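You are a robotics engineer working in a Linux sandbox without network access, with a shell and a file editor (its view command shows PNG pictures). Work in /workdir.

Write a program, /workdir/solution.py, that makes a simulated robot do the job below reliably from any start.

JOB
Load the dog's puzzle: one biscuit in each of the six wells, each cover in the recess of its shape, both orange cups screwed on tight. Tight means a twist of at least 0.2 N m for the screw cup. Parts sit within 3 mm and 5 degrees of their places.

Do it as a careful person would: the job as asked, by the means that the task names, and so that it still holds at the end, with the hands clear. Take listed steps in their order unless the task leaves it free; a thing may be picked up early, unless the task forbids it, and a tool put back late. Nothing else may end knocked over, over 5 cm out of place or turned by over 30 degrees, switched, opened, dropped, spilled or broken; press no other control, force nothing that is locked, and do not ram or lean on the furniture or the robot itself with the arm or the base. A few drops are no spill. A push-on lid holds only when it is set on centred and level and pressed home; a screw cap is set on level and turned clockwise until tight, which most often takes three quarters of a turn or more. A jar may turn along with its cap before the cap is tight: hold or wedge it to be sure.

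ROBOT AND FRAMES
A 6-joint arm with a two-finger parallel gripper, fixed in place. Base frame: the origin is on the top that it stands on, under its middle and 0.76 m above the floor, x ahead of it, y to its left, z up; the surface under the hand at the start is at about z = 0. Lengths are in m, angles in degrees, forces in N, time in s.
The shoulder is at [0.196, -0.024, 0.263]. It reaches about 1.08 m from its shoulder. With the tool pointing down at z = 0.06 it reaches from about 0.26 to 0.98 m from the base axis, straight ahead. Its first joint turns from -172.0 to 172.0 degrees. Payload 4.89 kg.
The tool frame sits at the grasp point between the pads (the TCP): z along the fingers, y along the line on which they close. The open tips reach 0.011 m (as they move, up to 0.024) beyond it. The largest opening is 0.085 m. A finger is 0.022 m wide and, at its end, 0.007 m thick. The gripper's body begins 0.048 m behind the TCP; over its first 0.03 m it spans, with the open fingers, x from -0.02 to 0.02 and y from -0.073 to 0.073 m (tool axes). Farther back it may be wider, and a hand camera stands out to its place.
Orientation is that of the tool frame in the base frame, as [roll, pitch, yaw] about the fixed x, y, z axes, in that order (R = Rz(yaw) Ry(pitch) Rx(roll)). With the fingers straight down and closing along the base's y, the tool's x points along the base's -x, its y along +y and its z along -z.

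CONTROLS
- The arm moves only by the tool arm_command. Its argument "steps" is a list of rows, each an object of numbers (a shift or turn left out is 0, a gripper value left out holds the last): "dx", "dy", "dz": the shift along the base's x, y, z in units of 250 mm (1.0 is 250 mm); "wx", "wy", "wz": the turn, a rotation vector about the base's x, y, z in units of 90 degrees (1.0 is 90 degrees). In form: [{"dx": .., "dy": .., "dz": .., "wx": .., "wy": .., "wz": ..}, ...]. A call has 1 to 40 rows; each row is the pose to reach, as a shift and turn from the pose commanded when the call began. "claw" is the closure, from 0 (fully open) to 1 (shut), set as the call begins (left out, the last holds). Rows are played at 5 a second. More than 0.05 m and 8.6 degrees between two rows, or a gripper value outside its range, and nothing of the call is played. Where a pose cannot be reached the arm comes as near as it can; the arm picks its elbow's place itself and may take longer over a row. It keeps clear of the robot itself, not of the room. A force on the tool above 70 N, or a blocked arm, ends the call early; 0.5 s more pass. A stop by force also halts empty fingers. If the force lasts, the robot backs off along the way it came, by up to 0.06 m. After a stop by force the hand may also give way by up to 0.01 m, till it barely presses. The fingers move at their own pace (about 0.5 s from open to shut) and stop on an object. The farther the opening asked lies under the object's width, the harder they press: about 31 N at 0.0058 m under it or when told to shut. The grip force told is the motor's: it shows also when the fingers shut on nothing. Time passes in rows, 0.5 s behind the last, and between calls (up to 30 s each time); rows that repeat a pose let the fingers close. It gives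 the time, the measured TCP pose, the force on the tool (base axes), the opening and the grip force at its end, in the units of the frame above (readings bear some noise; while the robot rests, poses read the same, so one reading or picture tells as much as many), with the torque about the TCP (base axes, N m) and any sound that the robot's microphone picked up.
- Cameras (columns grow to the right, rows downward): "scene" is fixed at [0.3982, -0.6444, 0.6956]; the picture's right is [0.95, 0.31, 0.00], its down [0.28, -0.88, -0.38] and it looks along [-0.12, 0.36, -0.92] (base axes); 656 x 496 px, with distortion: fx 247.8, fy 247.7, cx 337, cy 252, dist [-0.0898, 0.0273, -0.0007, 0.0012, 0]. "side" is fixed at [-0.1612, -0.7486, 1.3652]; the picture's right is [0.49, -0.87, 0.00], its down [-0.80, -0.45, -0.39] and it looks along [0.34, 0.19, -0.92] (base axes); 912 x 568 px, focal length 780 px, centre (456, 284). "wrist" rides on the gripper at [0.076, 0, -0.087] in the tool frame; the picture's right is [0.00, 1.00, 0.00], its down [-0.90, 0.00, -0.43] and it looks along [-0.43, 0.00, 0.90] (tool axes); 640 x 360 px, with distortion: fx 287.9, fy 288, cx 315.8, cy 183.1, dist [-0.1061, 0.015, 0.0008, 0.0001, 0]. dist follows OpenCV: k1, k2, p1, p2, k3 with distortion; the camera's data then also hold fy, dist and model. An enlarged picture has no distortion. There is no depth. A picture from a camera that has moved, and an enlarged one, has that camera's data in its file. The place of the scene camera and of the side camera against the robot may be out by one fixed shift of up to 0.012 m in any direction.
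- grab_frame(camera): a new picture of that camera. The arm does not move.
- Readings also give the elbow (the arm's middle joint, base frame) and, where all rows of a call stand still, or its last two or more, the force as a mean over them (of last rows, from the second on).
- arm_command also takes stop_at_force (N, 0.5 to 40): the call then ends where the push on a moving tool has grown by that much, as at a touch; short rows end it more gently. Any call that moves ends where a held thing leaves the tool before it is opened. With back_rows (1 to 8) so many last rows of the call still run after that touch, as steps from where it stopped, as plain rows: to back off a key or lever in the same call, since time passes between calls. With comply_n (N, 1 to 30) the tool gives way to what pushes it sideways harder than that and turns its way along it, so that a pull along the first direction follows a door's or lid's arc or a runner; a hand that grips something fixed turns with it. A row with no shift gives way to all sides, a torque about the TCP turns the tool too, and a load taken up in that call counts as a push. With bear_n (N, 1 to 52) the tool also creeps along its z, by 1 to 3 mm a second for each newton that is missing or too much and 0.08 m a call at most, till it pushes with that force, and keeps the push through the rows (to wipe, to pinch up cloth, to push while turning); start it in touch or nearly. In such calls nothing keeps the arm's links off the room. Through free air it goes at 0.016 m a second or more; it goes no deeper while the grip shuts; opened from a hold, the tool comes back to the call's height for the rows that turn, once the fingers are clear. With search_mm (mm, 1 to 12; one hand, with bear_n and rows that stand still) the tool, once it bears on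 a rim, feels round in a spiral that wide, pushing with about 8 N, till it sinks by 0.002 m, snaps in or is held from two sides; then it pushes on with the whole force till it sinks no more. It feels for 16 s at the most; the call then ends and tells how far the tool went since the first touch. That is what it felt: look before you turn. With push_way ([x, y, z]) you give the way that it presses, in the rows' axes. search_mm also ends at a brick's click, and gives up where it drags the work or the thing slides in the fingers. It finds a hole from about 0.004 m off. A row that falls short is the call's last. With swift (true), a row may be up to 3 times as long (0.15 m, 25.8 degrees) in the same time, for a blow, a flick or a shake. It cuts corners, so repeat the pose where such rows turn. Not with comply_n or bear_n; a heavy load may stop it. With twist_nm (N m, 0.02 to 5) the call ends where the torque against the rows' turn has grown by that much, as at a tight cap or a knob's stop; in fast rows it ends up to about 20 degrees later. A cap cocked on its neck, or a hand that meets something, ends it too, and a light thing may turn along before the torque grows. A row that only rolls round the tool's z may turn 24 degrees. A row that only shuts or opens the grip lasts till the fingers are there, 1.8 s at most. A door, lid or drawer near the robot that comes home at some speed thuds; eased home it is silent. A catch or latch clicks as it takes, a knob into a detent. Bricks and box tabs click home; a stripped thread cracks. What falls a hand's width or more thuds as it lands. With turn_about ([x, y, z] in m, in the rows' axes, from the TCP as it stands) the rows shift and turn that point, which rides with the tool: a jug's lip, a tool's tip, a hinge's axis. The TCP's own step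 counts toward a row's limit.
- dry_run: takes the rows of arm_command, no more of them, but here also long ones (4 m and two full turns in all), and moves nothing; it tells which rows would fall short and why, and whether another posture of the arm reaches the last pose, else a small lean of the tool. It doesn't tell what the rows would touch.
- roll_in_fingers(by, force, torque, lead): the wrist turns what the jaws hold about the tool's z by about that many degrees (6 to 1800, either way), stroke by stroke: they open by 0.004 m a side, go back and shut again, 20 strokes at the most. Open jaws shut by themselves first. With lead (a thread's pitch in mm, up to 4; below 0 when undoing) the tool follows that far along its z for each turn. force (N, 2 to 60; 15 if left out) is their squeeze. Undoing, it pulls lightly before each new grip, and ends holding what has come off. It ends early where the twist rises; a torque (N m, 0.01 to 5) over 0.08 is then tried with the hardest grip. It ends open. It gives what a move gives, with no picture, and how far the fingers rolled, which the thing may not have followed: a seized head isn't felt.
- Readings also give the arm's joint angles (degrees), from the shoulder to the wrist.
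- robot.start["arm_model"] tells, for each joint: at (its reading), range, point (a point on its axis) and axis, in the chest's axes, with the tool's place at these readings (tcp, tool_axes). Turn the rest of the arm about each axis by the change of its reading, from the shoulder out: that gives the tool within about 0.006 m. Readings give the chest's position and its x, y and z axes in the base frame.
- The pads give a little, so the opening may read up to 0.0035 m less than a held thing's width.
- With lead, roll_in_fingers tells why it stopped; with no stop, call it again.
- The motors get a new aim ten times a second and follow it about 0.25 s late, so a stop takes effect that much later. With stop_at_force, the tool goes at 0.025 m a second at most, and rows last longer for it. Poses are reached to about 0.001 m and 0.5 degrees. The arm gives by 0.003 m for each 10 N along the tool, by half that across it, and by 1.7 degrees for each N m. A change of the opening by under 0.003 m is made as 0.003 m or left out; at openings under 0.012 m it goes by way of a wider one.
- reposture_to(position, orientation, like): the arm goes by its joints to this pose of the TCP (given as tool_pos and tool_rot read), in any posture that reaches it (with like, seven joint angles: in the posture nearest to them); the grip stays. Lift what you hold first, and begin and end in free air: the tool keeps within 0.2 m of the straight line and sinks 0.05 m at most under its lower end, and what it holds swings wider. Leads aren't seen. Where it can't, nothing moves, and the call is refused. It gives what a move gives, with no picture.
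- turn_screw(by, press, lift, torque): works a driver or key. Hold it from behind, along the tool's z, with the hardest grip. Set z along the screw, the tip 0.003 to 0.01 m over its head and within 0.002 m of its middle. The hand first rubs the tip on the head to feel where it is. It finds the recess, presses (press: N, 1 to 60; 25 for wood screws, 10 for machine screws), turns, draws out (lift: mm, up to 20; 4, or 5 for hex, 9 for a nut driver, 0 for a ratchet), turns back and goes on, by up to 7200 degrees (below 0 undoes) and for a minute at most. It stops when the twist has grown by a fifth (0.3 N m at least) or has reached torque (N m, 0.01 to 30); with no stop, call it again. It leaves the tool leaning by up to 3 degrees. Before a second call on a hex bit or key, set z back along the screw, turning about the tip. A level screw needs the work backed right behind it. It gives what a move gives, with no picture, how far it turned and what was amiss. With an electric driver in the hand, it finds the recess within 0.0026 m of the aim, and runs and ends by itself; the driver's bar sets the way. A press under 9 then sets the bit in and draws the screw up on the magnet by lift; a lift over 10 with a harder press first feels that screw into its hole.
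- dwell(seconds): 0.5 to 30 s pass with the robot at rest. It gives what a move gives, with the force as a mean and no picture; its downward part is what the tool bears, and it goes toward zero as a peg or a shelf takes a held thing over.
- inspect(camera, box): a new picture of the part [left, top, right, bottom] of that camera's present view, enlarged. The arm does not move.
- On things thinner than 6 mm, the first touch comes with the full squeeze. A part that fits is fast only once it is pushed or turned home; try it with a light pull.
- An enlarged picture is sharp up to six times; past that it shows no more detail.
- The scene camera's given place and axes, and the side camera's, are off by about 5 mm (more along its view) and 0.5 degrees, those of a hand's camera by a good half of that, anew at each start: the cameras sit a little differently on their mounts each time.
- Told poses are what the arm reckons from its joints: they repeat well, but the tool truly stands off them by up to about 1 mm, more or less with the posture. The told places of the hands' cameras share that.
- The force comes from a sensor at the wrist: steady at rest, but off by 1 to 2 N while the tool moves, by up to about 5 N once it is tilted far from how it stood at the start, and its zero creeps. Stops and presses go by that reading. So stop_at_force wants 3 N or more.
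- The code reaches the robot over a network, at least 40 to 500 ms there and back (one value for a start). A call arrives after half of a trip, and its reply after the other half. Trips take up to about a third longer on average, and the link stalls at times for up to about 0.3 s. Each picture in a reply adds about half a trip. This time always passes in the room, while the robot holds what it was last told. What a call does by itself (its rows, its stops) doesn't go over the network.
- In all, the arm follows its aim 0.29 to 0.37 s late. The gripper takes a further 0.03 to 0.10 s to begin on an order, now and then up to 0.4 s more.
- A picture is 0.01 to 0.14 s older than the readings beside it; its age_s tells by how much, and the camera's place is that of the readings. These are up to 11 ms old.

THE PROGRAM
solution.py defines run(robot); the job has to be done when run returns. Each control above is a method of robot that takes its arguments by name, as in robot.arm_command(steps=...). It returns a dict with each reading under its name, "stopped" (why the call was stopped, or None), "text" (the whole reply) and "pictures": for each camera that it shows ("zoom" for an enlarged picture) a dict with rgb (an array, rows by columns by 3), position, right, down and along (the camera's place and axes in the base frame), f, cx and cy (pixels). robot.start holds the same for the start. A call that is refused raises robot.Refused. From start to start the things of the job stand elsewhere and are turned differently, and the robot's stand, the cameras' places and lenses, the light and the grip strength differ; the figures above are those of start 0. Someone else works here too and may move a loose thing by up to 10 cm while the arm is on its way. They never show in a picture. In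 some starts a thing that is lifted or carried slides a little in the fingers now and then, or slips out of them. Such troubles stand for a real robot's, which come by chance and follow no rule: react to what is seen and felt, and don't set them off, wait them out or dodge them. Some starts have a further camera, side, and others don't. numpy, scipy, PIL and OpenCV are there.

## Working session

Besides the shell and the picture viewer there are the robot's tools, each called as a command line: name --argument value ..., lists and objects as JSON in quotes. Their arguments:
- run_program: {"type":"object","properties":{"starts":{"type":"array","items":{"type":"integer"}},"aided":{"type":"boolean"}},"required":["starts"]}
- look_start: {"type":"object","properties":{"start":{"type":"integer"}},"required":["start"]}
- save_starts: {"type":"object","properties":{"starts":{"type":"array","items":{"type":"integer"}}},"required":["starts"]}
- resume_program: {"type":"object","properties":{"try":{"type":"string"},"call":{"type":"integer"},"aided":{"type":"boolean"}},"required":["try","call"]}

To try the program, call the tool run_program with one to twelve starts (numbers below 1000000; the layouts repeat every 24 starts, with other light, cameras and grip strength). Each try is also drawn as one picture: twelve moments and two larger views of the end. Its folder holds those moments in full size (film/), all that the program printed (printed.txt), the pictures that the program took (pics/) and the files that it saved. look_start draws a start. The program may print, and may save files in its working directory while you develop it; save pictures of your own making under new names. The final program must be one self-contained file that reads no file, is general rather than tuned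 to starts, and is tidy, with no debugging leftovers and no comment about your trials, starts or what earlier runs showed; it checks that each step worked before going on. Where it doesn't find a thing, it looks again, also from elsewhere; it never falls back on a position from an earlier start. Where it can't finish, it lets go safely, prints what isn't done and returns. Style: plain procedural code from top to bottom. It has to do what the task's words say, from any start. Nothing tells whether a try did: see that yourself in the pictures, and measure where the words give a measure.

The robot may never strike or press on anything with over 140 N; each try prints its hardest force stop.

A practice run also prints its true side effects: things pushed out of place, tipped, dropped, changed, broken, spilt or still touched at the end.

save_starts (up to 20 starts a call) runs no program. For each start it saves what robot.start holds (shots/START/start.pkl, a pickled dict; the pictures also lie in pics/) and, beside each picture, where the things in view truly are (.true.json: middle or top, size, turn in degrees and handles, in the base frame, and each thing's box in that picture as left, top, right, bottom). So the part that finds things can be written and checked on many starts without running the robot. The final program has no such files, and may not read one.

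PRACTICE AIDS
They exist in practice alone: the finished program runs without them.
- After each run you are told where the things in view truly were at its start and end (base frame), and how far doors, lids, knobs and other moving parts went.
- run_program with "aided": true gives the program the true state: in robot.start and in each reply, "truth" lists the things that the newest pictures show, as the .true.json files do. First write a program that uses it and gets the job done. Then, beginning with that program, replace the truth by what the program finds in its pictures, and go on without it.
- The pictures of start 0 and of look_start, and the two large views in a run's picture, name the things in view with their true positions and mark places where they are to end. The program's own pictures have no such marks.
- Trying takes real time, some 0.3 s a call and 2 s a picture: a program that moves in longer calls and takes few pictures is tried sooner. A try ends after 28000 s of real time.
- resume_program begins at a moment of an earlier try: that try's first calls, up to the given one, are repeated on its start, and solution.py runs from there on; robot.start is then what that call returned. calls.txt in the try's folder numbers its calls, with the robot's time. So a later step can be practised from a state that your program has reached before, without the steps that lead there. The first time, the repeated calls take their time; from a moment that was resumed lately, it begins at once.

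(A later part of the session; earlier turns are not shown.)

```bash
cd /workdir; cat src/c_camera.py src/e_find.py src/g_card.py
```

```text
# ---------------------------------------------------------------- pictures

def make_view(picture):
    """A picture of the hand camera, whose steady place also tells best where the tool stands."""
    told = shift(*picture["position"])
    told[:3, :3] = np.array([picture["right"], picture["down"], picture["along"]]).T
    W.mountings.append(inverse(W.reading) @ told)
    W.tool = told @ inverse(np.mean(W.mountings, axis=0))
    smooth = cv2.GaussianBlur(picture["rgb"].astype(np.float32), (0, 0), 0.8)
    return SimpleNamespace(
        told=told, camera=told @ W.mount_error, image=np.log(smooth + 12), size=np.array(smooth.shape[1::-1]),
        focal=np.array([picture["f"], picture.get("fy", picture["f"])]), dist=picture.get("dist", np.zeros(5)),
        centre=np.array([picture["cx"], picture["cy"]]), hand=placed(W.tool, hand_solids(W.opening)))


def project(view, points):
    """Pixels of base-frame points; what lies far outside the view lands far outside the picture."""
    local = (points - view.camera[:3, 3]) @ view.camera[:3, :3]
    depth = np.maximum(local[..., 2], 1e-6)
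    x, y = local[..., 0] / depth, local[..., 1] / depth
    k1, k2, p1, p2, _ = view.dist
    r2 = np.minimum(x * x + y * y, 3.0)
    radial = 1 + k1 * r2 + k2 * r2 * r2
    bent = np.stack([x * radial + 2 * p1 * x * y + p2 * (r2 + 2 * x * x),
                     y * radial + 2 * p2 * x * y + p1 * (r2 + 2 * y * y)], axis=-1)
    return np.clip(bent * view.focal + view.centre, -9999, 9999)


def in_picture(view, pixels, margin=2):
    return ((pixels > margin) & (pixels < view.size - 1 - margin)).all(axis=-1)


def sample(image, pixels):
    return cv2.remap(image, pixels.astype(np.float32), None, cv2.INTER_LINEAR, borderMode=cv2.BORDER_REPLICATE)


def snap():
    return make_view(W.robot.grab_frame(camera="wrist")["pictures"]["wrist"])


def snap_close(point, radius):
    """An enlarged picture of the hand camera round a point."""
    lens = SimpleNamespace(**{**vars(W.lens), "camera": W.tool @ np.mean(W.mountings, axis=0) @ W.mount_error})
    middle = project(lens, point)
    half = min(lens.focal[1] * radius / np.linalg.norm(point - lens.camera[:3, 3]), lens.size[1] / 2 - 2)
    half = half * lens.size / lens.size[1]
    middle = np.clip(middle, half, lens.size - half)
    window = [int(value) for value in np.r_[middle - half, middle + half]]
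    return make_view(W.robot.inspect(camera="wrist", box=window)["pictures"]["zoom"])


def look_at(point, span, slant=(0, 0, -1), facing=None, strictness=1.0):
    """Brings the hand camera to `span` from the point, looking as nearly along `slant` as it can.

    With `facing`, the picture's downward direction is to be that one.
    """
    ray = unit(np.array([-0.26, 0, 0.97]))
    swing = np.degrees(np.arctan2(point[1] - W.arm.axis[1], point[0] - W.arm.axis[0]))
    choices = []
    for spin, pitch, roll in product(range(0, 360, 30), (-45, -30, -15, 0, 15, 30), (-30, -15, 0, 15, 30, 45)):
        pose = turn(z=swing) @ turn(y=pitch, x=roll) @ turn(z=spin) @ POINTING_DOWN
        pose[:3, 3] = point - pose[:3, :3] @ (CAMERA_AT + span * ray)
        askew = np.degrees(np.arccos(np.clip(pose[:3, :3] @ ray @ unit(np.array(slant, float)), -1, 1)))
        cost = strictness * askew + 0.3 * np.hypot(pitch, roll) + 0.06 * wrist_turn(pose)
        choices.append((cost + (0 if facing is None else 40 * (1 + pose[:3, 0] @ facing)), pose))
    opening = W.opening if W.held else FULL_OPENING
    spheres, solids, screens = moving_spheres(opening), obstacles(), STAND + card_solids()
    clear = (pose for _, pose in sorted(choices, key=lambda choice: choice[0])
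             if clearance(pose, spheres, solids) > 0.01
             and not hidden(point[None], apply(pose, CAMERA_AT), screens, -0.003))
    return any(travel(pose, None if W.held else opening) for pose in islice(clear, 8))


# ---------------------------------------------------------------- finding the parts

# The range of hue angles of each kind, which glare hardly changes, and the log colour of the puzzle's wood.
HUES = {"square": (-25, 25), "pentagon": (115, 178), "round": (73, 105), "hexagon": (-165, -105),
        "cup": (33, 72), "biscuit": (50, 76)}
WOOD = np.array([0.17, 0.07, -0.16])
TOPS = {"biscuit": BISCUIT_TOP, "cup": CUP_TOP, **dict.fromkeys(COVERS, COVER_TOP)}


def colours_at(view, points):
    return sample(view.image, project(view, points)[None])[0]


def looks_like(kind, pose, view):
    """Whether the top of a part at this pose has the hue of its kind."""
    spots = circle(0.004, 12)[0] * (3.5, 1) if kind == "biscuit" else circle(0.021, 12)[0]
    colours = colours_at(view, apply(pose, np.c_[spots, np.full(12, TOPS[kind])]))
    red, green, blue = np.median(colours, axis=0) - W.white
    hue = np.degrees(np.arctan2(green - blue, red - green))
    return HUES[kind][0] < hue < HUES[kind][1] and np.hypot(green - blue, red - green) > 0.25


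def on_puzzle(points):
    return gap_to(placed(W.puzzle, puzzle_solids())[0], points * [1, 1, 0]) < 0


def ground_under(point):
    """The height of what a thing at this point would lie on."""
    if on_puzzle(point):
        return PUZZLE_TOP
    boards = [placed(pose, [prop_solid(name)])[0] for name, pose in W.props.items()]
    return BOARD_TOP if any(gap_to(board, point * [1, 1, 0]) < 0 for board in boards) else 0.0


def screens_for(part=None):
    """What can stand between the camera and a thing."""
    screens = STAND + card_solids()
    for other in W.parts:
        if other is not part and other.score > 0.35:
            screens += placed(W.tool @ W.grip if other is W.held else other.pose, part_solids(other.kind))
    return screens


def likely_spots(kind, view, centre, half):
    """Points near the centre where a patch of the kind's colour stands out, the plainest first."""
    step = 0.002
    span = np.arange(-half, half, step)
    grid = np.dstack([*np.meshgrid(span + centre[0], span + centre[1]), np.zeros((len(span), len(span)))])
    wooden = on_puzzle(grid)
    grid[..., 2] = TOPS[kind] + np.where(wooden, PUZZLE_TOP, 0.8 * BOARD_TOP)
    pixels = project(view, grid)
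    size = (0.005 if kind == "biscuit" else 0.016) / step
    colours = sample(view.image, pixels)
    patches = cv2.GaussianBlur(colours, (0, 0), size) - cv2.GaussianBlur(colours, (0, 0), 2.5 * size)
    # A biscuit is lighter than the table, but against the puzzle's wood it is only more orange.
    relief = np.where(wooden, patches @ TINTS["cup" if kind == "biscuit" else kind], patches @ TINTS[kind])
    peaks = (relief == cv2.dilate(relief, np.ones((17, 17)))) & (relief > 0.04) & in_picture(view, pixels, 8)
    spots = grid[peaks][np.argsort(-relief[peaks])]
    return spots[~hidden(spots, view.camera[:3, 3], view.hand + STAND + card_solids(), 0.002)]


def tilts_of(pose, kind):
    """The pose, and others with the top in the same place but leaning."""
    top, angles = shift(z=TOPS[kind]), (15, 30, 42) if kind == "biscuit" else (8, 16)
    leans = [(0, 0)] + [angle * way for angle in angles for way in circle(1, 8)[0]]
    return np.array([pose @ top @ shift(*offset) @ turn(*lean) @ inverse(top) for lean in leans
                     for offset in product((-0.003, 0, 0.003), repeat=2)])


def parts_in(view, kind, centre, half):
    """The parts of this kind that the view shows near the centre, each with its score."""
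    found, eye, screens = [], view.camera[:3, 3], STAND + card_solids()
    for spot in likely_spots(kind, view, centre, half)[:24 if kind == "biscuit" else 5]:
        # The wells and their painted outlines can pass for parts, so more is asked of a part on the puzzle.
        ground, least = ground_under(spot), (0.3 if kind == "biscuit" else 0.42) + 0.09 * on_puzzle(spot)
        spot = spot + (eye - spot) * (ground + TOPS[kind] - spot[2]) / (eye - spot)[2]
        poses = pose_grid(shift(spot[0], spot[1], ground), 0.009, 0.003, range(0, 180, 12))
        pose, score = search(kind, [view], poses, 0.003, 0.0015, screens=screens)
        if score > least / 3:
            pose, score = search(kind, [view], tilts_of(pose, kind), 0.0025, 0.0008, TILTED, screens)
        if score > least and looks_like(kind, pose, view):
            found.append(SimpleNamespace(kind=kind, pose=pose, score=score, well=None, misses=[]))
    return found


def note_parts(view, centre, half):
    """Brings the list of loose parts up to date with what the view shows near the centre."""
    def apart(a, b):
        return np.linalg.norm(a.pose[:2, 3] - b.pose[:2, 3])

    def in_sight(part):
        spot = apply(part.pose, [[0, 0, TOPS[part.kind]]])
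        return (abs(spot[0, :2] - centre[:2]).max() < half - 0.02 and in_picture(view, project(view, spot), 25)[0]
                and not hidden(spot, view.camera[:3, 3], view.hand + STAND + card_solids(), 0.01)[0])

    def same_place(a, b):
        if b.well and a.kind != b.kind:
            return False
        return apart(a, b) < (0.018 if a.kind == b.kind == "biscuit" and not b.well else 0.034)

    wanted = [kind for kind in TOPS if sum(part.kind == kind for part in W.parts if part.well) < COUNTS.get(kind, 1)]
    fresh = [part for kind in wanted for part in parts_in(view, kind, centre, half)]
    known, W.parts = loose(), [part for part in W.parts if part.well or part is W.held]
    for part in sorted(fresh, key=lambda part: -part.score) + [part for part in known if not in_sight(part)]:
        if not any(same_place(part, other) for other in W.parts):
            part.misses = next((old.misses for old in known if old.kind == part.kind and apart(old, part) < 0.01), [])
            W.parts.append(part)


def loose(kind=None):
    """The loose parts, or those of one kind: first what is in the way on the puzzle, then the surest."""
    parts = [part for part in W.parts if kind in (None, part.kind) and not part.well and part is not W.held]
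    return sorted(parts, key=lambda part: 0.2 * len(part.misses) - part.score - 0.4 * on_puzzle(part.pose[:3, 3]))


def note_props(view, centre):
    """Looks for the boards and the plate near the centre of a wide view."""
    screens = screens_for() + placed(W.puzzle, puzzle_solids())
    for names, half, yaws in ((list(BOARD_SIZES), 0.17, range(0, 180, 6)), (["plate"], 0.45, [0])):
        poses = pose_grid(shift(*centre[:2]), half, 0.015, yaws)
        fits = [(*search(name, [view], poses, 0.01, 0.002, screens=screens), name) for name in names]
        pose, score, name = max(fits, key=lambda fit: fit[1])
        if score > max(0.2 if name == "plate" else 0.15, W.prop_scores.get(name, 0)):
            W.props[name], W.prop_scores[name] = refine(name, [view], pose, 0.004, screens=screens)[0], score


def survey(point, span, props=False):
    """Looks down on a point of the table and notes what lies round it."""
    if not look_at(point, span):
        return False
    view = snap()
    if props:
        note_props(view, point)
    note_parts(view, point, 0.8 * span)
    return True


def lookouts():
    """Points round the puzzle to look for parts at; first those to either side of it, as seen from the card."""
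    frame = shift(*W.puzzle[:2, 3])
    frame[:3, :3] = (W.puzzle if W.card is None else W.card)[:3, :3]
    spots = [(0.33, 0), (-0.33, 0), (0, 0), (0.3, -0.2), (-0.3, -0.2), (0.45, 0.1), (-0.45, 0.1), (0, -0.28),
             (0.3, 0.25), (-0.3, 0.25), (0.55, -0.15), (-0.55, -0.15)]
    return [apply(frame, [*spot, 0]) for spot in spots]


def measure_part(part, views):
    """Fits a part's whole pose to close views; tells whether they show it there."""
    kind, screens = part.kind, screens_for(part)
    poses = np.concatenate([tilts_of(levelled(part.pose), kind), [part.pose]])
    pose, score = search(kind, views, poses, 0.0025, 0.0004, FREE, screens)
    pose, share = refine(kind, views, pose, 0.001, FREE, screens)
    # From above a small tilt hardly shows, so a part is taken to lie flat where it can and where that fits as well.
    ground, flat = ground_under(pose[:3, 3]), levelled(pose)
    flat[2, 3] = ground
    flat, flat_score = search(kind, views, pose_grid(flat, 0.008, 0.002, (-6, 0, 6)), 0.002, 0.0004, FLAT, screens)
    flat, flat_share = refine(kind, views, flat, 0.001, FLAT, screens)
    underside = apply(flat, 1.05 * EDGES[kind][::2, :3])
    if flat_share > share - 0.04 and max(map(ground_under, underside)) <= ground:
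        pose, score, share = flat, max(score, flat_score), flat_share
    if score < (0.18 if kind == "biscuit" else 0.4) or share < 0.6 or pose[2, 3] < ground - 0.021:
        return False
    part.pose = pose
    return True


# ---------------------------------------------------------------- finding the puzzle and the card

def well_pose(name, height):
    return W.puzzle @ shift(*WELLS[name], height)


def set_puzzle(pose):
    """Notes the puzzle's place; what is already in it has moved with it."""
    for part in W.parts:
        if part.well:
            part.pose = pose @ inverse(W.puzzle) @ part.pose
    W.puzzle = pose


def look_around(swing, reach):
    """Four pictures from high up, the hand turned by a quarter between them."""
    posture = posture_of(W.tool)
    follow(sweep(posture, np.r_[posture[:2], max(posture[2], 0.33), posture[3:]]))
    views = []
    for spin in np.array([135, 45, -45, -135]) * (1 if posture[5] > 0 else -1):
        follow(sweep(posture_of(W.tool), np.array([swing, np.clip(reach, 0.35, 0.7), 0.40, 0, 0, spin])))
        views.append(snap())
    return views


def spot_puzzle(views, centre, half, calibrate=False):
    """Searches the views for the puzzle; tells whether they show it."""
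    poses = pose_grid(shift(*centre[:2]), half, 0.02, range(0, 180, 10))
    rough, _ = search("puzzle sketch", views, poses, 0.012, 0.004)
    screens = STAND + card_solids()
    pose, _ = max((search("puzzle", views, np.array([rough @ turn(z=yaw)]), 0.008, 0.002, screens=screens)
                   for yaw in (0, 180)), key=lambda fit: fit[1])
    pose, share = refine("puzzle", views, pose, 0.006, screens=screens, calibrate=calibrate)
    if share > 0.55:
        set_puzzle(pose)
    return share > 0.55


def paper_view(view):
    """The view with 1 where it shows the colour of paper and 0 where it does not."""
    red, green, blue = np.moveaxis(view.image - W.white, 2, 0)
    paper = np.exp(-((red - green) ** 2 + (green - blue) ** 2) / 0.09) * np.clip((green + 1.4) / 0.6, 0, 1)
    return SimpleNamespace(**{**vars(view), "image": np.dstack([paper] * 3).astype(np.float32)})


def paper_shares(poses, views):
    """For each pose of the card: how much of it the views show, and in the colour of paper."""
    skin = np.array([[x, share * y, share * z] for x in np.linspace(-0.19, 0.19, 7) for share in (0.15, 0.4, 0.65, 0.9)
                     for y, z in ((CARD_LEAN, CARD_TOP), (CARD_FOOT, 0))])
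    points, total, count = skin @ poses[:, :3, :3].transpose(0, 2, 1) + poses[:, None, :3, 3], 0, 0
    for view in views:
        pixels = project(view, points)
        seen = in_picture(view, pixels)
        total, count = total + (sample(view.image, pixels)[..., 0] * seen).sum(axis=1), count + seen.sum(axis=1)
    return total / np.maximum(count, 0.55 * len(skin) * len(views))


def spot_card(views, poses):
    """Searches the views for the card near these poses; tells whether they show it."""
    views = [paper_view(view) for view in views]
    poses = poses[paper_shares(poses, views) > 0.45]
    if not len(poses):
        return False
    pose, score = search("card", views, poses, 0.015, 0.002)
    seen = score > 0.24 and paper_shares(pose[None], views)[0] > 0.55
    if seen:
        W.card = refine("card", views, pose, 0.004)[0]
    return seen


def note_white(views):
    """Takes the camera's colour cast from the puzzle's bare wood."""
    bare = apply(W.puzzle, [[x, y, PUZZLE_TOP] for x in (-0.044, 0.044) for y in (-0.08, -0.01, 0, 0.01, 0.08)])
    wood = [colours_at(view, bare)[in_picture(view, project(view, bare)) & ~hidden(bare, view.camera[:3, 3], view.hand)]
            for view in views]
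    W.white = np.median(np.vstack(wood), axis=0) - WOOD


def find_scene():
    """Finds the puzzle, and the card that faces it, before the arm swings far."""
    swing, reach = posture_of(W.tool)[:2]
    for blind_swing in (20, -40, 70, -100, 0):
        views = look_around(swing, reach)
        if not spot_puzzle(views, W.tool[:3, 3], 0.6, calibrate=True) and W.puzzle is None:
            swing = np.clip(swing + blind_swing, -105, 105)
            continue
        note_white(views)
        poses = pose_grid(W.puzzle, 0.4, 0.025, range(0, 360, 6))
        towards = np.einsum("nij,ni->nj", poses[:, :3, :3], W.puzzle[:3, 3] - poses[:, :3, 3])
        if spot_card(views, poses[(towards[:, 1] < -0.08) & (abs(towards[:, 0]) < 0.28)]):
            return
        swing, reach = (np.array([swing, reach]) + posture_of(W.puzzle @ POINTING_DOWN)[:2]) / 2
    if W.puzzle is None:
        raise Missing("the puzzle was not found")


def calibrate_camera():
    """Measures how the hand camera sits on its mount, from near and far views of the puzzle."""
    for _ in range(3):
        views, before, facing = [], W.mount_error, unit(W.tool[:3, 0] * [1, 1, 0])
        for span, yaw in ((0.33, 0), (0.16, 0), (0.16, 120), (0.16, 240)):
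            if look_at(apply(W.puzzle, [0, 0, PUZZLE_TOP]), span, facing=apply(turn(z=yaw), facing), strictness=0.2):
                views.append(snap())
        pose, _ = refine("puzzle", views, W.puzzle, 0.006, screens=screens_for(), calibrate=True)
        pose, share = refine("puzzle", views, pose, 0.002, screens=screens_for(), calibrate=True)
        if share > 0.85:
            set_puzzle(pose)
            note_white(views)
            return
        W.mount_error = before
        find_puzzle_again()


def find_puzzle_again():
    for slant in ((0, 0, -1), (0.4, 0, -1), (0, 0.4, -1), (-0.3, -0.3, -1)):
        if look_at(W.puzzle[:3, 3], 0.38, slant) and spot_puzzle([snap()], W.puzzle[:3, 3], 0.24):
            return
    raise Failed("the puzzle was lost from sight")


def check_puzzle():
    """Measures the puzzle anew from close by; tells whether the picture shows it about where it was."""
    view, screens = snap(), screens_for()
    pose, share = refine("puzzle", [view], W.puzzle, 0.005, screens=screens)
    pose, share = refine("puzzle", [view], pose, 0.002, RAISED, screens)
    seen = share > 0.65 and abs(pose[2, 3]) < 0.004
    if seen:
        set_puzzle(pose)
    return seen


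def look_into(well):
    """Brings the hand camera straight over a well, following the puzzle if that has moved."""
    for _ in range(3):
        before = W.puzzle
        if look_at(well_pose(well, WELL_FLOOR)[:3, 3], 0.17, strictness=2.0) and check_puzzle():
            if distance(before, W.puzzle) < 0.004:
                return
        else:
            find_puzzle_again()
    raise Failed("the well could not be looked into")


# ---------------------------------------------------------------- making room to work

# Nearer to the first joint than this, the arm is folded too tight to feel its way.
NEAREST = 0.32


def outlines_on_table():
    """Points round the boards and the parts that lie on the table."""
    things = [(part.pose, part.kind) for part in loose() if part.score > 0.45 and not on_puzzle(part.pose[:3, 3])]
    things += [(pose, name) for name, pose in W.props.items() if name != "plate"]
    return np.vstack([apply(pose, EDGES[name][:, :3]) for pose, name in things] + [W.arm.axis])


def shoulder_gap(card):
    """The least room between the card and the shoulder while the arm works round the puzzle."""
    middle = np.degrees(np.arctan2(W.puzzle[1, 3] - W.arm.axis[1], W.puzzle[0, 3] - W.arm.axis[0]))
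    upper = np.vstack([arm_spheres(pose_of([swing, 0.5, 0.1, 0, 0, 0]))[0]
                       for swing in np.arange(max(-110, middle - 80), middle + 45, 3)])
    return (gap_to(placed(card, [card_solid()])[0], upper[:, :3]) - upper[:, 3]).min()


def look_at_card():
    """Measures the card anew; it may have stayed behind on its slide, or turned."""
    middle = apply(W.card, [0, CARD_LEAN / 2, CARD_TOP / 2])
    poses = np.array([W.card @ shift(along, back) @ turn(z=yaw) for along, back, yaw
                      in product(np.linspace(-0.14, 0.14, 29), np.linspace(-0.02, 0.02, 5), range(-12, 13, 3))])
    views = [snap() for aside in (-0.25, 0.25)
             if look_at(middle, 0.42, W.card[:3, :3] @ [aside, 0.4, -1], facing=-W.card[:3, 1], strictness=0.7)]
    return bool(views) and spot_card(views, poses)


def outward(card):
    """1 if the card's x axis points away from the robot, else -1."""
    return np.sign((card[:3, 3] - W.arm.axis) @ card[:3, 0])


def slide_card(goal):
    """Pinches the card's top edge, as near its middle as the arm can, and slides the card to the goal."""
    for _ in range(3):
        if not look_at_card():
            continue
        if distance(W.card, goal) < 0.008:
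            return
        card, way = W.card, goal[:3, 3] - W.card[:3, 3]
        for along, yaw in product(outward(card) * np.array([0, 0.045, 0.09]), (0, 180)):
            edge = card @ CARD_FACE @ shift(along, SHEET - 0.002, -0.0015)
            pinch = edge @ turn(x=-90) @ turn(z=yaw) @ POINTING_DOWN
            if travel(pinch @ shift(z=-0.045), 0.035, then=[pinch, shift(*way) @ pinch]):
                if not feel_to(pinch, 3.0):
                    set_opening(0.0)
                    feel_to(shift(*way) @ W.tool, 10.0)
                    W.card = shift(*(W.tool - pinch)[:2, 3]) @ card
                    set_opening(0.035)
                follow(line(W.tool, W.tool @ shift(z=-0.06), 0.015))
                break
    if not look_at_card() or distance(W.card, goal) > 0.02:
        print("The card could not be slid to its place.")


def make_room():
    """Where the shoulder would sweep through the card, slides the card aside; it goes back at the end."""
    if W.card is None or shoulder_gap(W.card) > 0.002:
        return
    survey(max(lookouts()[:2], key=np.linalg.norm), 0.36, props=True)
    look_at_card()
    things = np.vstack([outlines_on_table(), apply(W.puzzle, EDGES["puzzle sketch"][:, :3])])
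    for back in (0.004, 0.012, 0.022):
        goals = [W.card @ shift(outward(W.card) * along, back) for along in np.arange(0.01, 0.155, 0.005)]
        goal = next((goal for goal in goals if shoulder_gap(goal) > 0.012), goals[-1])
        if gap_to(placed(goal, [card_solid()])[0], things).min() > 0.008:
            break
    W.card_home = W.card
    slide_card(goal)


def put_card_back():
    if W.card_home is not None:
        slide_card(W.card_home)


def range_of(well, puzzle):
    return np.linalg.norm((apply(puzzle, [*WELLS[well], 0]) - W.arm.axis)[:2])


def puzzle_can_slide(goal):
    """Whether the puzzle's way to the goal is clear, with room left for the hand beside the card."""
    things, rim = outlines_on_table(), EDGES["puzzle sketch"][:, :3] * [1, 1, 0]
    least = min(0.008, gap_to(placed(W.puzzle, puzzle_solids())[0], things).min() - 0.001)
    return all(gap_to(placed(pose, puzzle_solids())[0], things).min() > least
               and all(gap_to(solid, apply(pose, rim)).min() > 0.02 for solid in STAND + card_solids())
               for pose in line(W.puzzle, goal, 0.02))


def slide_puzzle(goal):
    """Slides the puzzle to the goal by the neck that is farther from the robot."""
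    neck = max(NECKS, key=lambda neck: range_of(neck, W.puzzle))
    look_into(neck)
    pose = reach_over(neck, BY_NECK.height, BY_NECK.opening, unit((goal - W.puzzle)[:3, 3]))
    if not feel_to(pose) and squeeze(BY_NECK):
        grip = inverse(W.tool) @ W.puzzle
        feel_to(shift(z=W.puzzle[2, 3] - goal[2, 3]) @ goal @ inverse(grip), 25.0)
        set_puzzle(W.tool @ grip)
    set_opening(BY_NECK.opening)
    draw_back()
    look_into(neck)


def bring_in_reach(well):
    """If this well is too near the robot, slides the puzzle out as little as will do for all wells."""
    if range_of(well, W.puzzle) > NEAREST - 0.005:
        return
    goals = sorted(pose_grid(W.puzzle, 0.13, 0.01, range(-20, 21, 5)),
                   key=lambda goal: distance(goal, W.puzzle) + 0.001 * angle_between(goal, W.puzzle))
    for goal in goals:
        if min(range_of(name, goal) for name in WELLS) > NEAREST and puzzle_can_slide(goal):
            if W.puzzle_home is None:
                W.puzzle_home = W.puzzle
            slide_puzzle(goal)
            return


def put_puzzle_back():
    home, W.puzzle_home = W.puzzle_home, None
    if home is not None and puzzle_can_slide(home):
        slide_puzzle(home)
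```

```bash
cd /workdir; cat src/z_debug.py tmp/x_dent.py; cat tmp/lib.py
```

```text
# ---- development harness (not part of the final program)
import pickle as _pk, time as _time
np.set_printoptions(precision=1, suppress=True, linewidth=220)
_log = open("log.txt", "w"); _depth = [0]; _dump = []; _truth = {}
def _f(x):
    if isinstance(x, np.ndarray) and x.shape == (4, 4):
        return f"<{x[0,3]*1e3:.1f} {x[1,3]*1e3:.1f} {x[2,3]*1e3:.1f} y{np.degrees(np.arctan2(x[1,0],x[0,0])):.1f} t{min(tilt_of(x),180-tilt_of(x)):.1f}>"
    if isinstance(x, np.ndarray): return str(x * 1e3) if x.size < 7 else f"arr{x.shape}"
    if isinstance(x, (float, np.floating)): return f"{x:.4g}"
    if isinstance(x, SimpleNamespace): return f"{x.kind}{_f(x.pose)}s{x.score:.2f}" if hasattr(x, "kind") else f"v{getattr(x,'n','')}"
    if isinstance(x, Hold): return {BY_ENDS: "ends", BY_CORNERS: "corners", BY_WAIST: "waist", BY_KNOB: "knob"}.get(x, "cup")
    if isinstance(x, (tuple, list)): return "(" + ",".join(map(_f, x[:8])) + ")"
    return "fn" if callable(x) else str(x)
def _w(*a): print(" " * _depth[0], *a, file=_log, flush=True)
def _wrap(name, quiet_in=(), short=None, silent=False):
    g = globals()[name]
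    def f(*a, **k):
        mute = silent or any(n in _stack for n in quiet_in)
        if not mute and short is None: _w(f"[{W.reply.get('t',0) if hasattr(W,'reply') else 0:.0f}s #{_calls[0]}]", name, *map(_f, a))
        _stack.append(name); _depth[0] += 1
        try: r = g(*a, **k)
        except Failed as e:
            if not mute and not getattr(e, "told", 0): _w("FAILED", name, e); e.told = 1
            raise
        finally: _stack.pop(); _depth[0] -= 1
        if not mute and short is not None: _w(name, short(a, r))
        elif not mute and r is not None: _w(" ->", name, _f(r))
        return r
    globals()[name] = f
_stack = []; _calls = [0]
def _true_held():
    if not _truth.get("t") or W.held is None: return ""
    c = apply(W.tool @ W.grip, [0, 0, {"biscuit": .006, "cup": .0115}.get(W.held.kind, .0155)])
    t = min(_truth["t"], key=lambda t: np.linalg.norm(np.array(t["centre"]) - c))
    return f"TRUE {t['name']} d{(np.array(t['centre']) - c) * 1e3} tilt {t.get('tilt')} yaw {t.get('yaw')} est {_f(W.tool @ W.grip)}"
for _n in "find_scene make_room slide_card calibrate_camera survey load_biscuit fit_cover screw_cup take line_up find_puzzle_again twist_tight slide_puzzle".split(): _wrap(_n)
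for _n in "parts_in note_props check_puzzle".split(): _wrap(_n, silent=True)
_wrap("search", ("parts_in", "note_props", "check_grip"), lambda a, r: f"{a[0]} {_f(a[1])} {_f(r)}")
_wrap("refine", ("parts_in",), lambda a, r: f"{a[0]} {_f(r)}")
_wrap("note_parts", (), lambda a, r: " ".join(f"{p.kind[:3]}({p.pose[0,3]*1e3:.0f},{p.pose[1,3]*1e3:.0f} {p.score:.2f})" for p in W.parts if not p.well))
_wrap("approach", (), lambda a, r: f"{_f(r)} {posture_of(r[1])}")
_wrap("look_at", (), lambda a, r: f"{r} {posture_of(W.tool)}")
_wrap("holds_biscuit", (), lambda a, r: f"{a[0]} {r}")
_wrap("measure_part", (), lambda a, r: f"{r}")
_wrap("top_over", (), lambda a, r: f"{a[0]} {r*1e3:.1f}")
_wrap("feel_to", (), lambda a, r: f"{r} goal {_f(a[0])} at {_f(W.tool)} F {W.reply['wrist_force']}")
_wrap("check_grip", (), lambda a, r: f"grip {_f(W.grip)} {W.opening} {_true_held()}")
_wrap("set_opening", (), lambda a, r: f"{a[0]:.4f} -> {W.opening} {W.reply['grasp_force']}N")
_mv = make_view
def make_view(picture):
    v = _mv(picture); v.n = _calls[0]
    _dump.append(dict(n=v.n, stack=list(_stack), pic={k: x for k, x in picture.items() if k != "rgb"}, tool=W.tool, opening=W.opening,
                      he=W.mount_error, puzzle=W.puzzle, card=W.card, props=dict(W.props), grip=W.grip.copy() if W.held else None, white=getattr(W, "white", None),
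                      held=W.held.kind if W.held else None, parts=[(p.kind, p.pose, p.score, p.well) for p in W.parts], truth=_truth.get("t")))
    return v
_SKIP = ("t:", "tool_rot", "joint", "elbow", "chest", "wrist_force", "picture")
class _Robot:
    def __init__(s, r): s.r = r; s.start = r.start; s.Refused = r.Refused
    def __getattr__(s, n):
        def f(**k):
            _calls[0] += 1
            if W.reply.get("t", 0) > 1500: raise RuntimeError("dev time cap")
            try: r = getattr(s.r, n)(**k)
            except s.Refused as e: _w("REFUSED", n, e); raise
            if r.get("truth"): _truth["t"] = r["truth"]
            tx = " ".join(l for l in r["text"].split("\n") if not l.startswith(_SKIP))
            if n == "roll_in_fingers" or "search_mm" in k: _w("!!", f"#{_calls[0]}", n, tx[:700])
            elif "bear_n" in k: _w("bear", r["tool_pos"], r["tool_rot"][2], r["moment"], r.get("mean force"), r["stopped"] or "")
            elif (r.get("stopped") and "as was asked" not in r["stopped"]) or "out of reach" in tx or "sound" in tx or "thud" in tx or "heard" in tx:
                _w("!!", f"#{_calls[0]}", n, tx[:400])
            if n == "dry_run" and "would fall short" in r["text"]: _w("dry:", r["text"][:130].replace("\n", " "))
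            return r
        return f
_run = run
def run(robot):
    t0, c0 = _time.time(), _time.process_time()
    try: _run(_Robot(robot))
    finally:
        _w("END", f"robot {W.reply.get('t')} real {_time.time() - t0:.0f} cpu {_time.process_time() - c0:.0f} calls {_calls[0]} pics {len(_dump)}")
        _pk.dump(_dump, open("dump.pkl", "wb"))

TRIALS = {256: [(BY_ENDS,0,0,.005),(BY_ENDS,0,32,.002),(BY_ENDS,0,56,.002),(BY_CORNERS,22,0,.005)],
          685: [(BY_CORNERS,22,32,.002),(BY_CORNERS,11,0,.005),(BY_CORNERS,11,32,.002),(BY_WAIST,90,0,.005),(BY_WAIST,90,32,.002)],
          329: [(BY_CORNERS,-22,32,.002),(BY_ENDS,0,16,.002),(BY_WAIST,90,16,.002),(BY_ENDS,0,0,.008)]}
def load_puzzle(undone):
    undone.clear()
    find_scene(); calibrate_camera()
    for place in lookouts()[:2]: survey(place, 0.36, props=True)
    trials = TRIALS[min(TRIALS, key=lambda x: abs(x - W.puzzle[0, 3] * 1e3))]
    used = []
    for hold, skew, lean, height in trials:
        done = False
        for part in loose("biscuit"):
            if done or tilt_of(part.pose) > 12 or part.score < 0.55 or any(distance(part.pose, u) < 0.03 for u in used): continue
            ways = [(yaw + skew, sign * lean) for yaw in (90, 270) for sign in (1, -1)]
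            if not look_at(part.pose[:3, 3], 0.2): continue
            v = close_look(part); measure_part(part, [v])
            if tilt_of(part.pose) > 1: continue
            for yaw, l in sorted(ways, key=lambda w: -grasp_pose(part.pose, hold, w[0], w[1], height)[2, 0]):
                pose = grasp_pose(part.pose, hold, yaw, l, height)
                if clearance(pose, hand_spheres(hold.opening), obstacles(part)) > 0.0003 and travel(pose @ shift(z=-STAND_OFF), hold.opening, then=[pose]):
                    measure_part(part, [v, close_look(part)])
                    pose = grasp_pose(part.pose, hold, yaw, l, height)
                    travel(pose @ shift(z=-STAND_OFF)); feel_to(pose); used.append(part.pose); done = True
                    close_look(part)
                    out = []
                    for w in np.arange(hold.width - 0.0007, hold.width - 0.014, -0.0007 if hold is not BY_WAIST else -0.001):
                        set_opening(max(w, W.opening) + 0.005); set_opening(w)
                        f = W.reply["grasp_force"]; out.append(f"{w*1e3:.1f}>{W.opening*1e3:.1f}:{f}" + ("!" if W.reply["stopped"] else ""))
                        if f > 16 or (W.reply["stopped"] and hold is not BY_WAIST): break
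                    set_opening(hold.opening); close_look(part); draw_back()
                    print((part.pose[:2, 3] * 1e3).round(), hold.width, skew, l, height, " ".join(out))
                    break
import sys,glob,types,pickle,json,os,time
from ds import *
src=''.join(open(f).read() for f in sorted(glob.glob('/workdir/src/[a-y]_*.py')))
exec(compile(src,'sol','exec'),globals())
np.set_printoptions(precision=2,suppress=True,linewidth=200)
def run_dir(name): return sorted(glob.glob(f'/workdir/runs/{name}*'))[-1]
def dump(name):
    d=run_dir(name); D=pickle.load(open(d+'/dump.pkl','rb'))
    P=[f for f in sorted(glob.glob(d+'/pics/*.png'),key=lambda f:int(os.path.basename(f).split('_')[0])) if 'wrist' in f or 'zoom' in f]
    js=[json.load(open(f[:-4]+'.json')) for f in P]
    k=0
    for e in D:
        for j in range(k,len(P)):
            c=js[j]; c=c.get('camera',c) if isinstance(c.get('camera'),dict) else c
            if np.allclose(c['position'],e['pic']['position'],atol=2e-4) and abs(c['f']-e['pic']['f'])<1: e['file']=P[j];k=j+1;break
    return D
def restore(e,start=None):
    vars(W).update(random=np.random.default_rng(0),mount_error=e['he'],puzzle=e['puzzle'],card=e['card'],props=dict(e['props']),prop_scores={},white=e['white'],
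       parts=[SimpleNamespace(kind=k,pose=p,score=s,well=w,misses=[]) for k,p,s,w in e['parts']],held=None,unsure_at=None,dropped=False,puzzle_home=None,opening=e['opening'],reading=e['tool'],tool=e['tool'],mountings=[],grip=e['grip'])
    if not hasattr(W,'arm'): W.arm=arm_measures(pickle.load(open('/workdir/shots/0/start.pkl','rb')))
    if e['held']: W.held=min((p for p in W.parts if p.kind==e['held']),key=lambda p:(p.well is not None,-p.score))
    rgb=cv2.imread(e['file'])[:,:,::-1].copy()
    v=make_view({**e['pic'],'rgb':rgb});v.rgb=rgb;return v
def draw(v,model,pose,im=None,col=(255,0,255),screens=[]):
    im=v.rgb.copy() if im is None else im
    e=unhidden(EDGES[model],pose,v,screens);p=apply(pose,e[:,:3]);n=e[:,3:6]@pose[:3,:3].T
    for q in project(v,p[facing_right(e,p,n,v)]):cv2.circle(im,(int(q[0]*8),int(q[1]*8)),12,col,-1,cv2.LINE_AA,3)
    return im
def yaw_of(p):return np.degrees(np.arctan2(p[1,0],p[0,0]))
def wrap(a,p=360):return (a+p/2)%p-p/2
def fp(x): return f"<{x[0,3]*1e3:.1f} {x[1,3]*1e3:.1f} {x[2,3]*1e3:.1f} y{yaw_of(x):.1f} t{min(tilt_of(x),180-tilt_of(x)):.1f}>"
```

```bash
cd /workdir; grep -n -B40 -A25 'corners' runs/020_start123/log.txt | sed -n 1,140p | cut -c1-260; cat runs/020_start123/printed.txt | tail -20
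```

```text
204-    refine biscuit (<174.9 375.6 10.0 y144.5 t0.0>,0.8235)
205-   measure_part True
206-   approach (ends,<174.9 375.6 37.6 y-125.5 t0.0>) [53.   0.4  0.   0.   0.  -1.5]
207-    search biscuit (v149,v152) (<174.9 375.6 10.0 y144.5 t0.0>,0.7757)
208-    refine biscuit (<175.0 375.7 9.8 y144.6 t0.2>,0.9032)
209-    search biscuit (v149,v152) (<174.9 375.7 10.0 y144.8 t0.0>,0.7856)
210-    refine biscuit (<174.9 375.6 10.0 y144.5 t0.0>,0.9032)
211-   measure_part True
212-   approach (ends,<174.9 375.6 37.6 y-125.5 t0.0>) [53.   0.4  0.   0.   0.  -1.5]
213-   feel_to False goal <174.9 375.6 37.6 y-125.5 t0.0> at <174.9 375.6 37.6 y-125.5 t0.0> F [0.4, 0.2, 0.6]
214-   set_opening 0.0383 -> 0.0399 5.2N
215-  [313s #157] line_up fn
216-    refine biscuit (<0.1 -0.2 27.6 y89.6 t0.0>,0.7833)
217-    refine biscuit (<0.3 0.0 27.6 y89.7 t1.4>,0.7833)
218-    refine biscuit (<-1.0 0.0 29.1 y89.7 t0.2>,0.7667)
219-    refine biscuit (<-1.0 0.0 29.1 y89.6 t0.3>,0.7667)
220-    refine biscuit (<-1.0 0.0 29.1 y90.0 t0.2>,0.7667)
221-   check_grip grip <0.1 -0.2 27.6 y89.6 t0.0> 0.0399 TRUE bone biscuit d[ 0.2  1.1 -0.1] tilt 1 yaw -73.0 est <341.8 151.0 68.1 y106.8 t0.5>
222-    refine puzzle (<436.2 122.9 -0.1 y136.3 t0.2>,0.7692)
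223-    refine puzzle (<436.1 122.9 0.1 y136.3 t0.2>,0.7647)
224-   -> line_up <341.7 151.5 60.1 y-163.7 t0.2>
225-  feel_to False goal <341.7 151.5 60.1 y-163.7 t0.2> at <341.7 151.5 60.1 y-163.7 t0.6> F [0.2, 0.4, 0.7]
226-  set_opening 0.0530 -> 0.0536 0.1N
227-   look_at True [ 10.2   0.4   0.1  14.3  -4.6 -17.5]
228-    refine puzzle (<435.9 123.1 0.1 y136.3 t0.2>,0.8667)
229-    refine puzzle (<436.0 123.0 -0.2 y136.3 t0.2>,0.8652)
230-   search sunk biscuit (v169) (<342.0 152.1 9.2 y-69.6 t0.2>,0.7655)
231-   refine sunk biscuit (<342.1 152.0 9.2 y-69.8 t0.2>,0.8088)
232-  holds_biscuit pentagon True
233- [333s #170] load_biscuit hexagon
234-  [333s #170] take biscuit
235-   [333s #170] survey [116.8 167.6   0. ] 0.2
236-    look_at True [ 43.8   0.2   0.1  13.4  -6.9 -26.7]
237-    note_parts bis(119,170 0.73) cup(657,-84 0.82) hex(726,-158 0.80) cup(510,-89 0.80) rou(585,-129 0.78) pen(631,-2 0.77) squ(476,-185 0.76)
238-    -> survey True
239-    search biscuit (v174) (<118.2 167.9 -0.8 y122.8 t5.1>,0.7534)
240-    refine biscuit (<117.3 167.5 -0.1 y123.1 t1.0>,0.8235)
241-    search biscuit (v174) (<117.2 167.4 0.0 y123.0 t0.0>,0.7558)
242-    refine biscuit (<117.2 167.3 0.0 y123.1 t0.0>,0.8235)
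243-   measure_part True
244:   approach (corners,<120.7 172.3 26.8 y-124.9 t32.0>) [ 38.4   0.2   0.   30.9  -8.7 -14.2]
245-    search biscuit (v174,v177) (<115.5 167.6 -2.8 y122.8 t8.1>,0.639)
246-    refine biscuit (<117.1 167.8 -1.1 y123.0 t1.3>,0.9032)
247-    search biscuit (v174,v177) (<117.2 167.5 0.0 y123.0 t0.0>,0.5988)
248-    refine biscuit (<117.2 167.6 0.0 y122.9 t0.0>,0.9032)
249-   measure_part True
250:   approach (corners,<120.6 172.5 26.8 y-125.1 t32.0>) [ 38.4   0.2   0.   30.9  -8.7 -14.1]
251-   feel_to False goal <120.6 172.5 26.8 y-125.1 t32.0> at <120.6 172.5 26.8 y-125.1 t32.0> F [0.4, 0.5, -0.2]
252-    !! #181 arm_command tool_pos: [0.1215, 0.1727, 0.0275] mean force: [0.64, 0.54, 0.11] moment: [-0.06, 0.1, 0.01] opening: 0.0395 grasp_force: 0.0 stopped in row 5: the held thing left the tool; the commanded pose is now the measured one
253-   set_opening 0.0398 -> 0.0395 0.0N
254-   set_opening 0.0435 -> 0.0437 0.1N
255-   set_opening 0.0386 -> 0.0388 0.6N
256-   set_opening 0.0428 -> 0.0429 0.0N
257-   set_opening 0.0374 -> 0.0384 2.3N
258-   set_opening 0.0424 -> 0.0426 0.1N
259-   set_opening 0.0362 -> 0.0384 5.4N
260-  [368s #188] line_up fn
261-    refine biscuit (<-9.1 0.9 26.9 y109.9 t32.0>,0.6167)
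262-    refine biscuit (<-11.3 0.6 26.9 y106.7 t41.3>,0.5593)
263-    refine biscuit (<-11.1 0.6 28.5 y107.2 t36.0>,0.6102)
264-    refine biscuit (<-12.6 0.6 31.3 y106.7 t34.1>,0.5593)
265-    refine biscuit (<-11.3 0.6 28.9 y107.4 t36.3>,0.5932)
266-   check_grip grip <-9.1 0.9 26.9 y109.9 t32.0> 0.0384 TRUE bone biscuit d[ 1.  -0.7  0.6] tilt 0 yaw -65.0 est <403.0 216.6 67.4 y113.5 t0.0>
267-    refine puzzle (<436.0 123.4 -0.2 y136.3 t0.2>,0.9195)
268-    refine puzzle (<436.1 123.3 -0.3 y136.2 t0.2>,0.92)
269-   -> line_up <409.1 220.8 62.0 y-133.7 t32.2>
270-  feel_to False goal <409.1 220.8 62.0 y-133.7 t32.2> at <409.1 220.8 62.0 y-133.7 t32.2> F [0.8, 0.3, 0.1]
271-  set_opening 0.0530 -> 0.0536 0.0N
272-   look_at True [ 17.3   0.4   0.1  14.5  -3.8 -14.5]
273-    refine puzzle (<436.0 123.4 -0.3 y136.3 t0.2>,0.8868)
274-    refine puzzle (<435.9 123.5 0.0 y136.3 t0.2>,0.8868)
275-   search sunk biscuit (v200) (<404.0 217.1 9.1 y-64.3 t0.2>,0.3203)
The puzzle is loaded.
```

```bash
cd /workdir; ls runs | tail -20; sed -n 165,200p runs/020_start123/calls.txt | cut -c1-300; for d in runs/021*; do echo $d; cat $d/printed.txt | cut -c1-400; done
```

```text
019_start113
019_start115
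019_start116
019_start117
019_start118
019_start127
019_start128
019_start131
020_start120
020_start121
020_start122
020_start123
020_start124
020_start125
020_start126
020_start139
021_start123
022_start111
022_start120
022_start125
165 327.6 s arm_command
166 328.0 s dry_run
167 330.6 s arm_command
168 330.9 s grab_frame
169 331.5 s inspect
170 333.3 s arm_command
171 333.7 s dry_run
172 337.4 s arm_command
173 337.8 s grab_frame
174 339.1 s inspect
175 340.2 s dry_run
176 343.1 s arm_command
177 343.4 s inspect
178 344.6 s dry_run
179 346.4 s arm_command
180 350.6 s arm_command
181 352.7 s arm_command
182 354.7 s arm_command
183 356.9 s arm_command
184 359.2 s arm_command
185 361.5 s arm_command
186 363.6 s arm_command
187 365.8 s arm_command
188 368.0 s arm_command
189 368.4 s dry_run
190 372.2 s arm_command
191 372.6 s inspect
192 373.2 s grab_frame
193 375.4 s arm_command
194 377.8 s arm_command
195 380.1 s arm_command
196 382.1 s arm_command
197 382.5 s dry_run
198 385.4 s arm_command
199 385.7 s grab_frame
200 386.3 s inspect
runs/021_start123
ask 46.0 -> 46.4 0.1 N 
ask 41.6 -> 41.4 1.3 N 
ask 46.0 -> 46.7 0.0 N 
ask 41.2 -> 42.2 0.6 N 
ask 46.0 -> 45.6 0.0 N 
ask 40.8 -> 41.4 2.2 N 
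ask 46.0 -> 46.4 0.1 N 
ask 40.4 -> 41.4 3.1 N 
ask 46.0 -> 46.4 0.1 N 
ask 40.0 -> 41.4 0.1 N stopped in row 5: the held thing left th
ask 46.0 -> 46.4 0.0 N 
ask 39.6 -> 39.5 0.0 N 
ask 46.0 -> 46.4 0.0 N 
ask 39.2 -> 39.5 0.1 N 
ask 46.0 -> 46.4 0.0 N 
ask 38.8 -> 38.4 0.0 N 
ask 46.0 -> 46.4 0.1 N 
ask 38.4 -> 38.4 0.1 N 
ask 53.0 -> 53.6 0.2 N 
```

```bash
cd /workdir; ls runs/020_start123 runs/022_start125; for d in runs/022*; do echo $d; cat $d/printed.txt | cut -c1-420; done; grep -c 'approach (corners' runs/0{18,19,20}_*/log.txt | grep -v ':0'; grep -c 'approach (waist' runs/0{18,19,20}_*/log.txt | grep -v ':0'
```

```text
runs/020_start123:
calls.txt
dump.pkl
film
film.png
log.txt
pics
printed.txt
solution.py

runs/022_start125:
calls.txt
film
film.png
pics
printed.txt
solution.py
runs/022_start111
[ 523. -168.] 0.0418 22 32 0.002 41.1>41.6:1.4 40.4>41.6:2.1 39.7>41.6:4.9 39.0>41.6:5.4 38.3>41.2:8.1 37.6>41.2:10.7 36.9>41.2:13.1 36.2>41.2:13.5 35.5>40.7:16.4
[506. -96.] 0.0418 11 0 0.005 41.1>41.6:0.6 40.4>41.6:2.1 39.7>41.6:3.7 39.0>41.2:4.9 38.3>41.2:7.4 37.6>41.2:8.3 36.9>41.2:10.8 36.2>40.7:13.7 35.5>40.7:15.7 34.8>40.7:16.4
[ 373. -232.] 0.0418 11 32 0.002 41.1>41.6:0.3 40.4>41.6:2.0 39.7>41.2:3.2 39.0>41.2:5.6 38.3>41.2:8.1 37.6>41.2:8.5 36.9>40.7:10.9 36.2>40.7:13.8 35.5>40.7:16.3
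[ 376. -105.] 0.02 90 0 0.005 19.3>19.6:0.1 18.3>18.9:0.5! 17.3>18.4:2.3 16.3>18.9:5.6 15.3>18.4:11.4 14.3>18.4:14.2 13.3>17.9:14.0 12.3>18.4:16.4
[ 312. -181.] 0.02 90 32 0.002 19.3>19.1:0.1 18.3>18.4:0.0 17.3>17.7:0.0 16.3>16.3:0.5 15.3>14.5:3.5 14.3>14.7:2.8 13.3>16.1:6.8! 12.3>16.1:10.1 11.3>14.5:10.0 10.3>13.6:8.6 9.3>13.1:11.6 8.3>12.9:14.9 7.3>12.9:15.7 6.3>12.9:16.7
The puzzle is loaded.
runs/022_start120
[ 330. -182.] 0.0418 -22 32 0.002 41.1>42.0:2.1 40.4>42.0:3.1 39.7>41.5:6.8 39.0>41.5:8.2 38.3>41.5:11.4 37.6>41.3:12.3 36.9>41.3:15.7 36.2>41.3:20.7
[ 285. -239.] 0.0403 0 16 0.002 39.6>40.4:0.8 38.9>40.0:2.7 38.2>40.0:6.4 37.5>40.0:7.7 36.8>39.6:11.9 36.1>39.6:12.4 35.4>39.6:15.6 34.7>39.1:20.2
[410. -92.] 0.02 90 16 0.002 19.3>20.4:2.3 18.3>19.9:5.5 17.3>19.9:7.5 16.3>19.9:11.4 15.3>19.9:16.6
The puzzle is loaded.
runs/022_start125
[ 325. -265.] 0.0403 0 0 0.005 39.6>40.0:7.4 38.9>39.1:0.1!
[248. -85.] 0.0403 0 32 0.002 39.6>40.3:2.4 38.9>40.0:3.7 38.2>40.0:5.7 37.5>39.7:9.7 36.8>39.7:12.0 36.1>39.7:17.2
The puzzle is loaded.
runs/019_start108/log.txt:2
runs/019_start116/log.txt:2
runs/019_start128/log.txt:2
runs/020_start123/log.txt:2
runs/018_start102/log.txt:2
runs/018_start103/log.txt:10
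runs/018_start104/log.txt:2
runs/018_start107/log.txt:6
runs/018_start96/log.txt:2
runs/019_start128/log.txt:2
runs/020_start120/log.txt:2
runs/020_start122/log.txt:56
runs/020_start124/log.txt:2
runs/020_start126/log.txt:2
```

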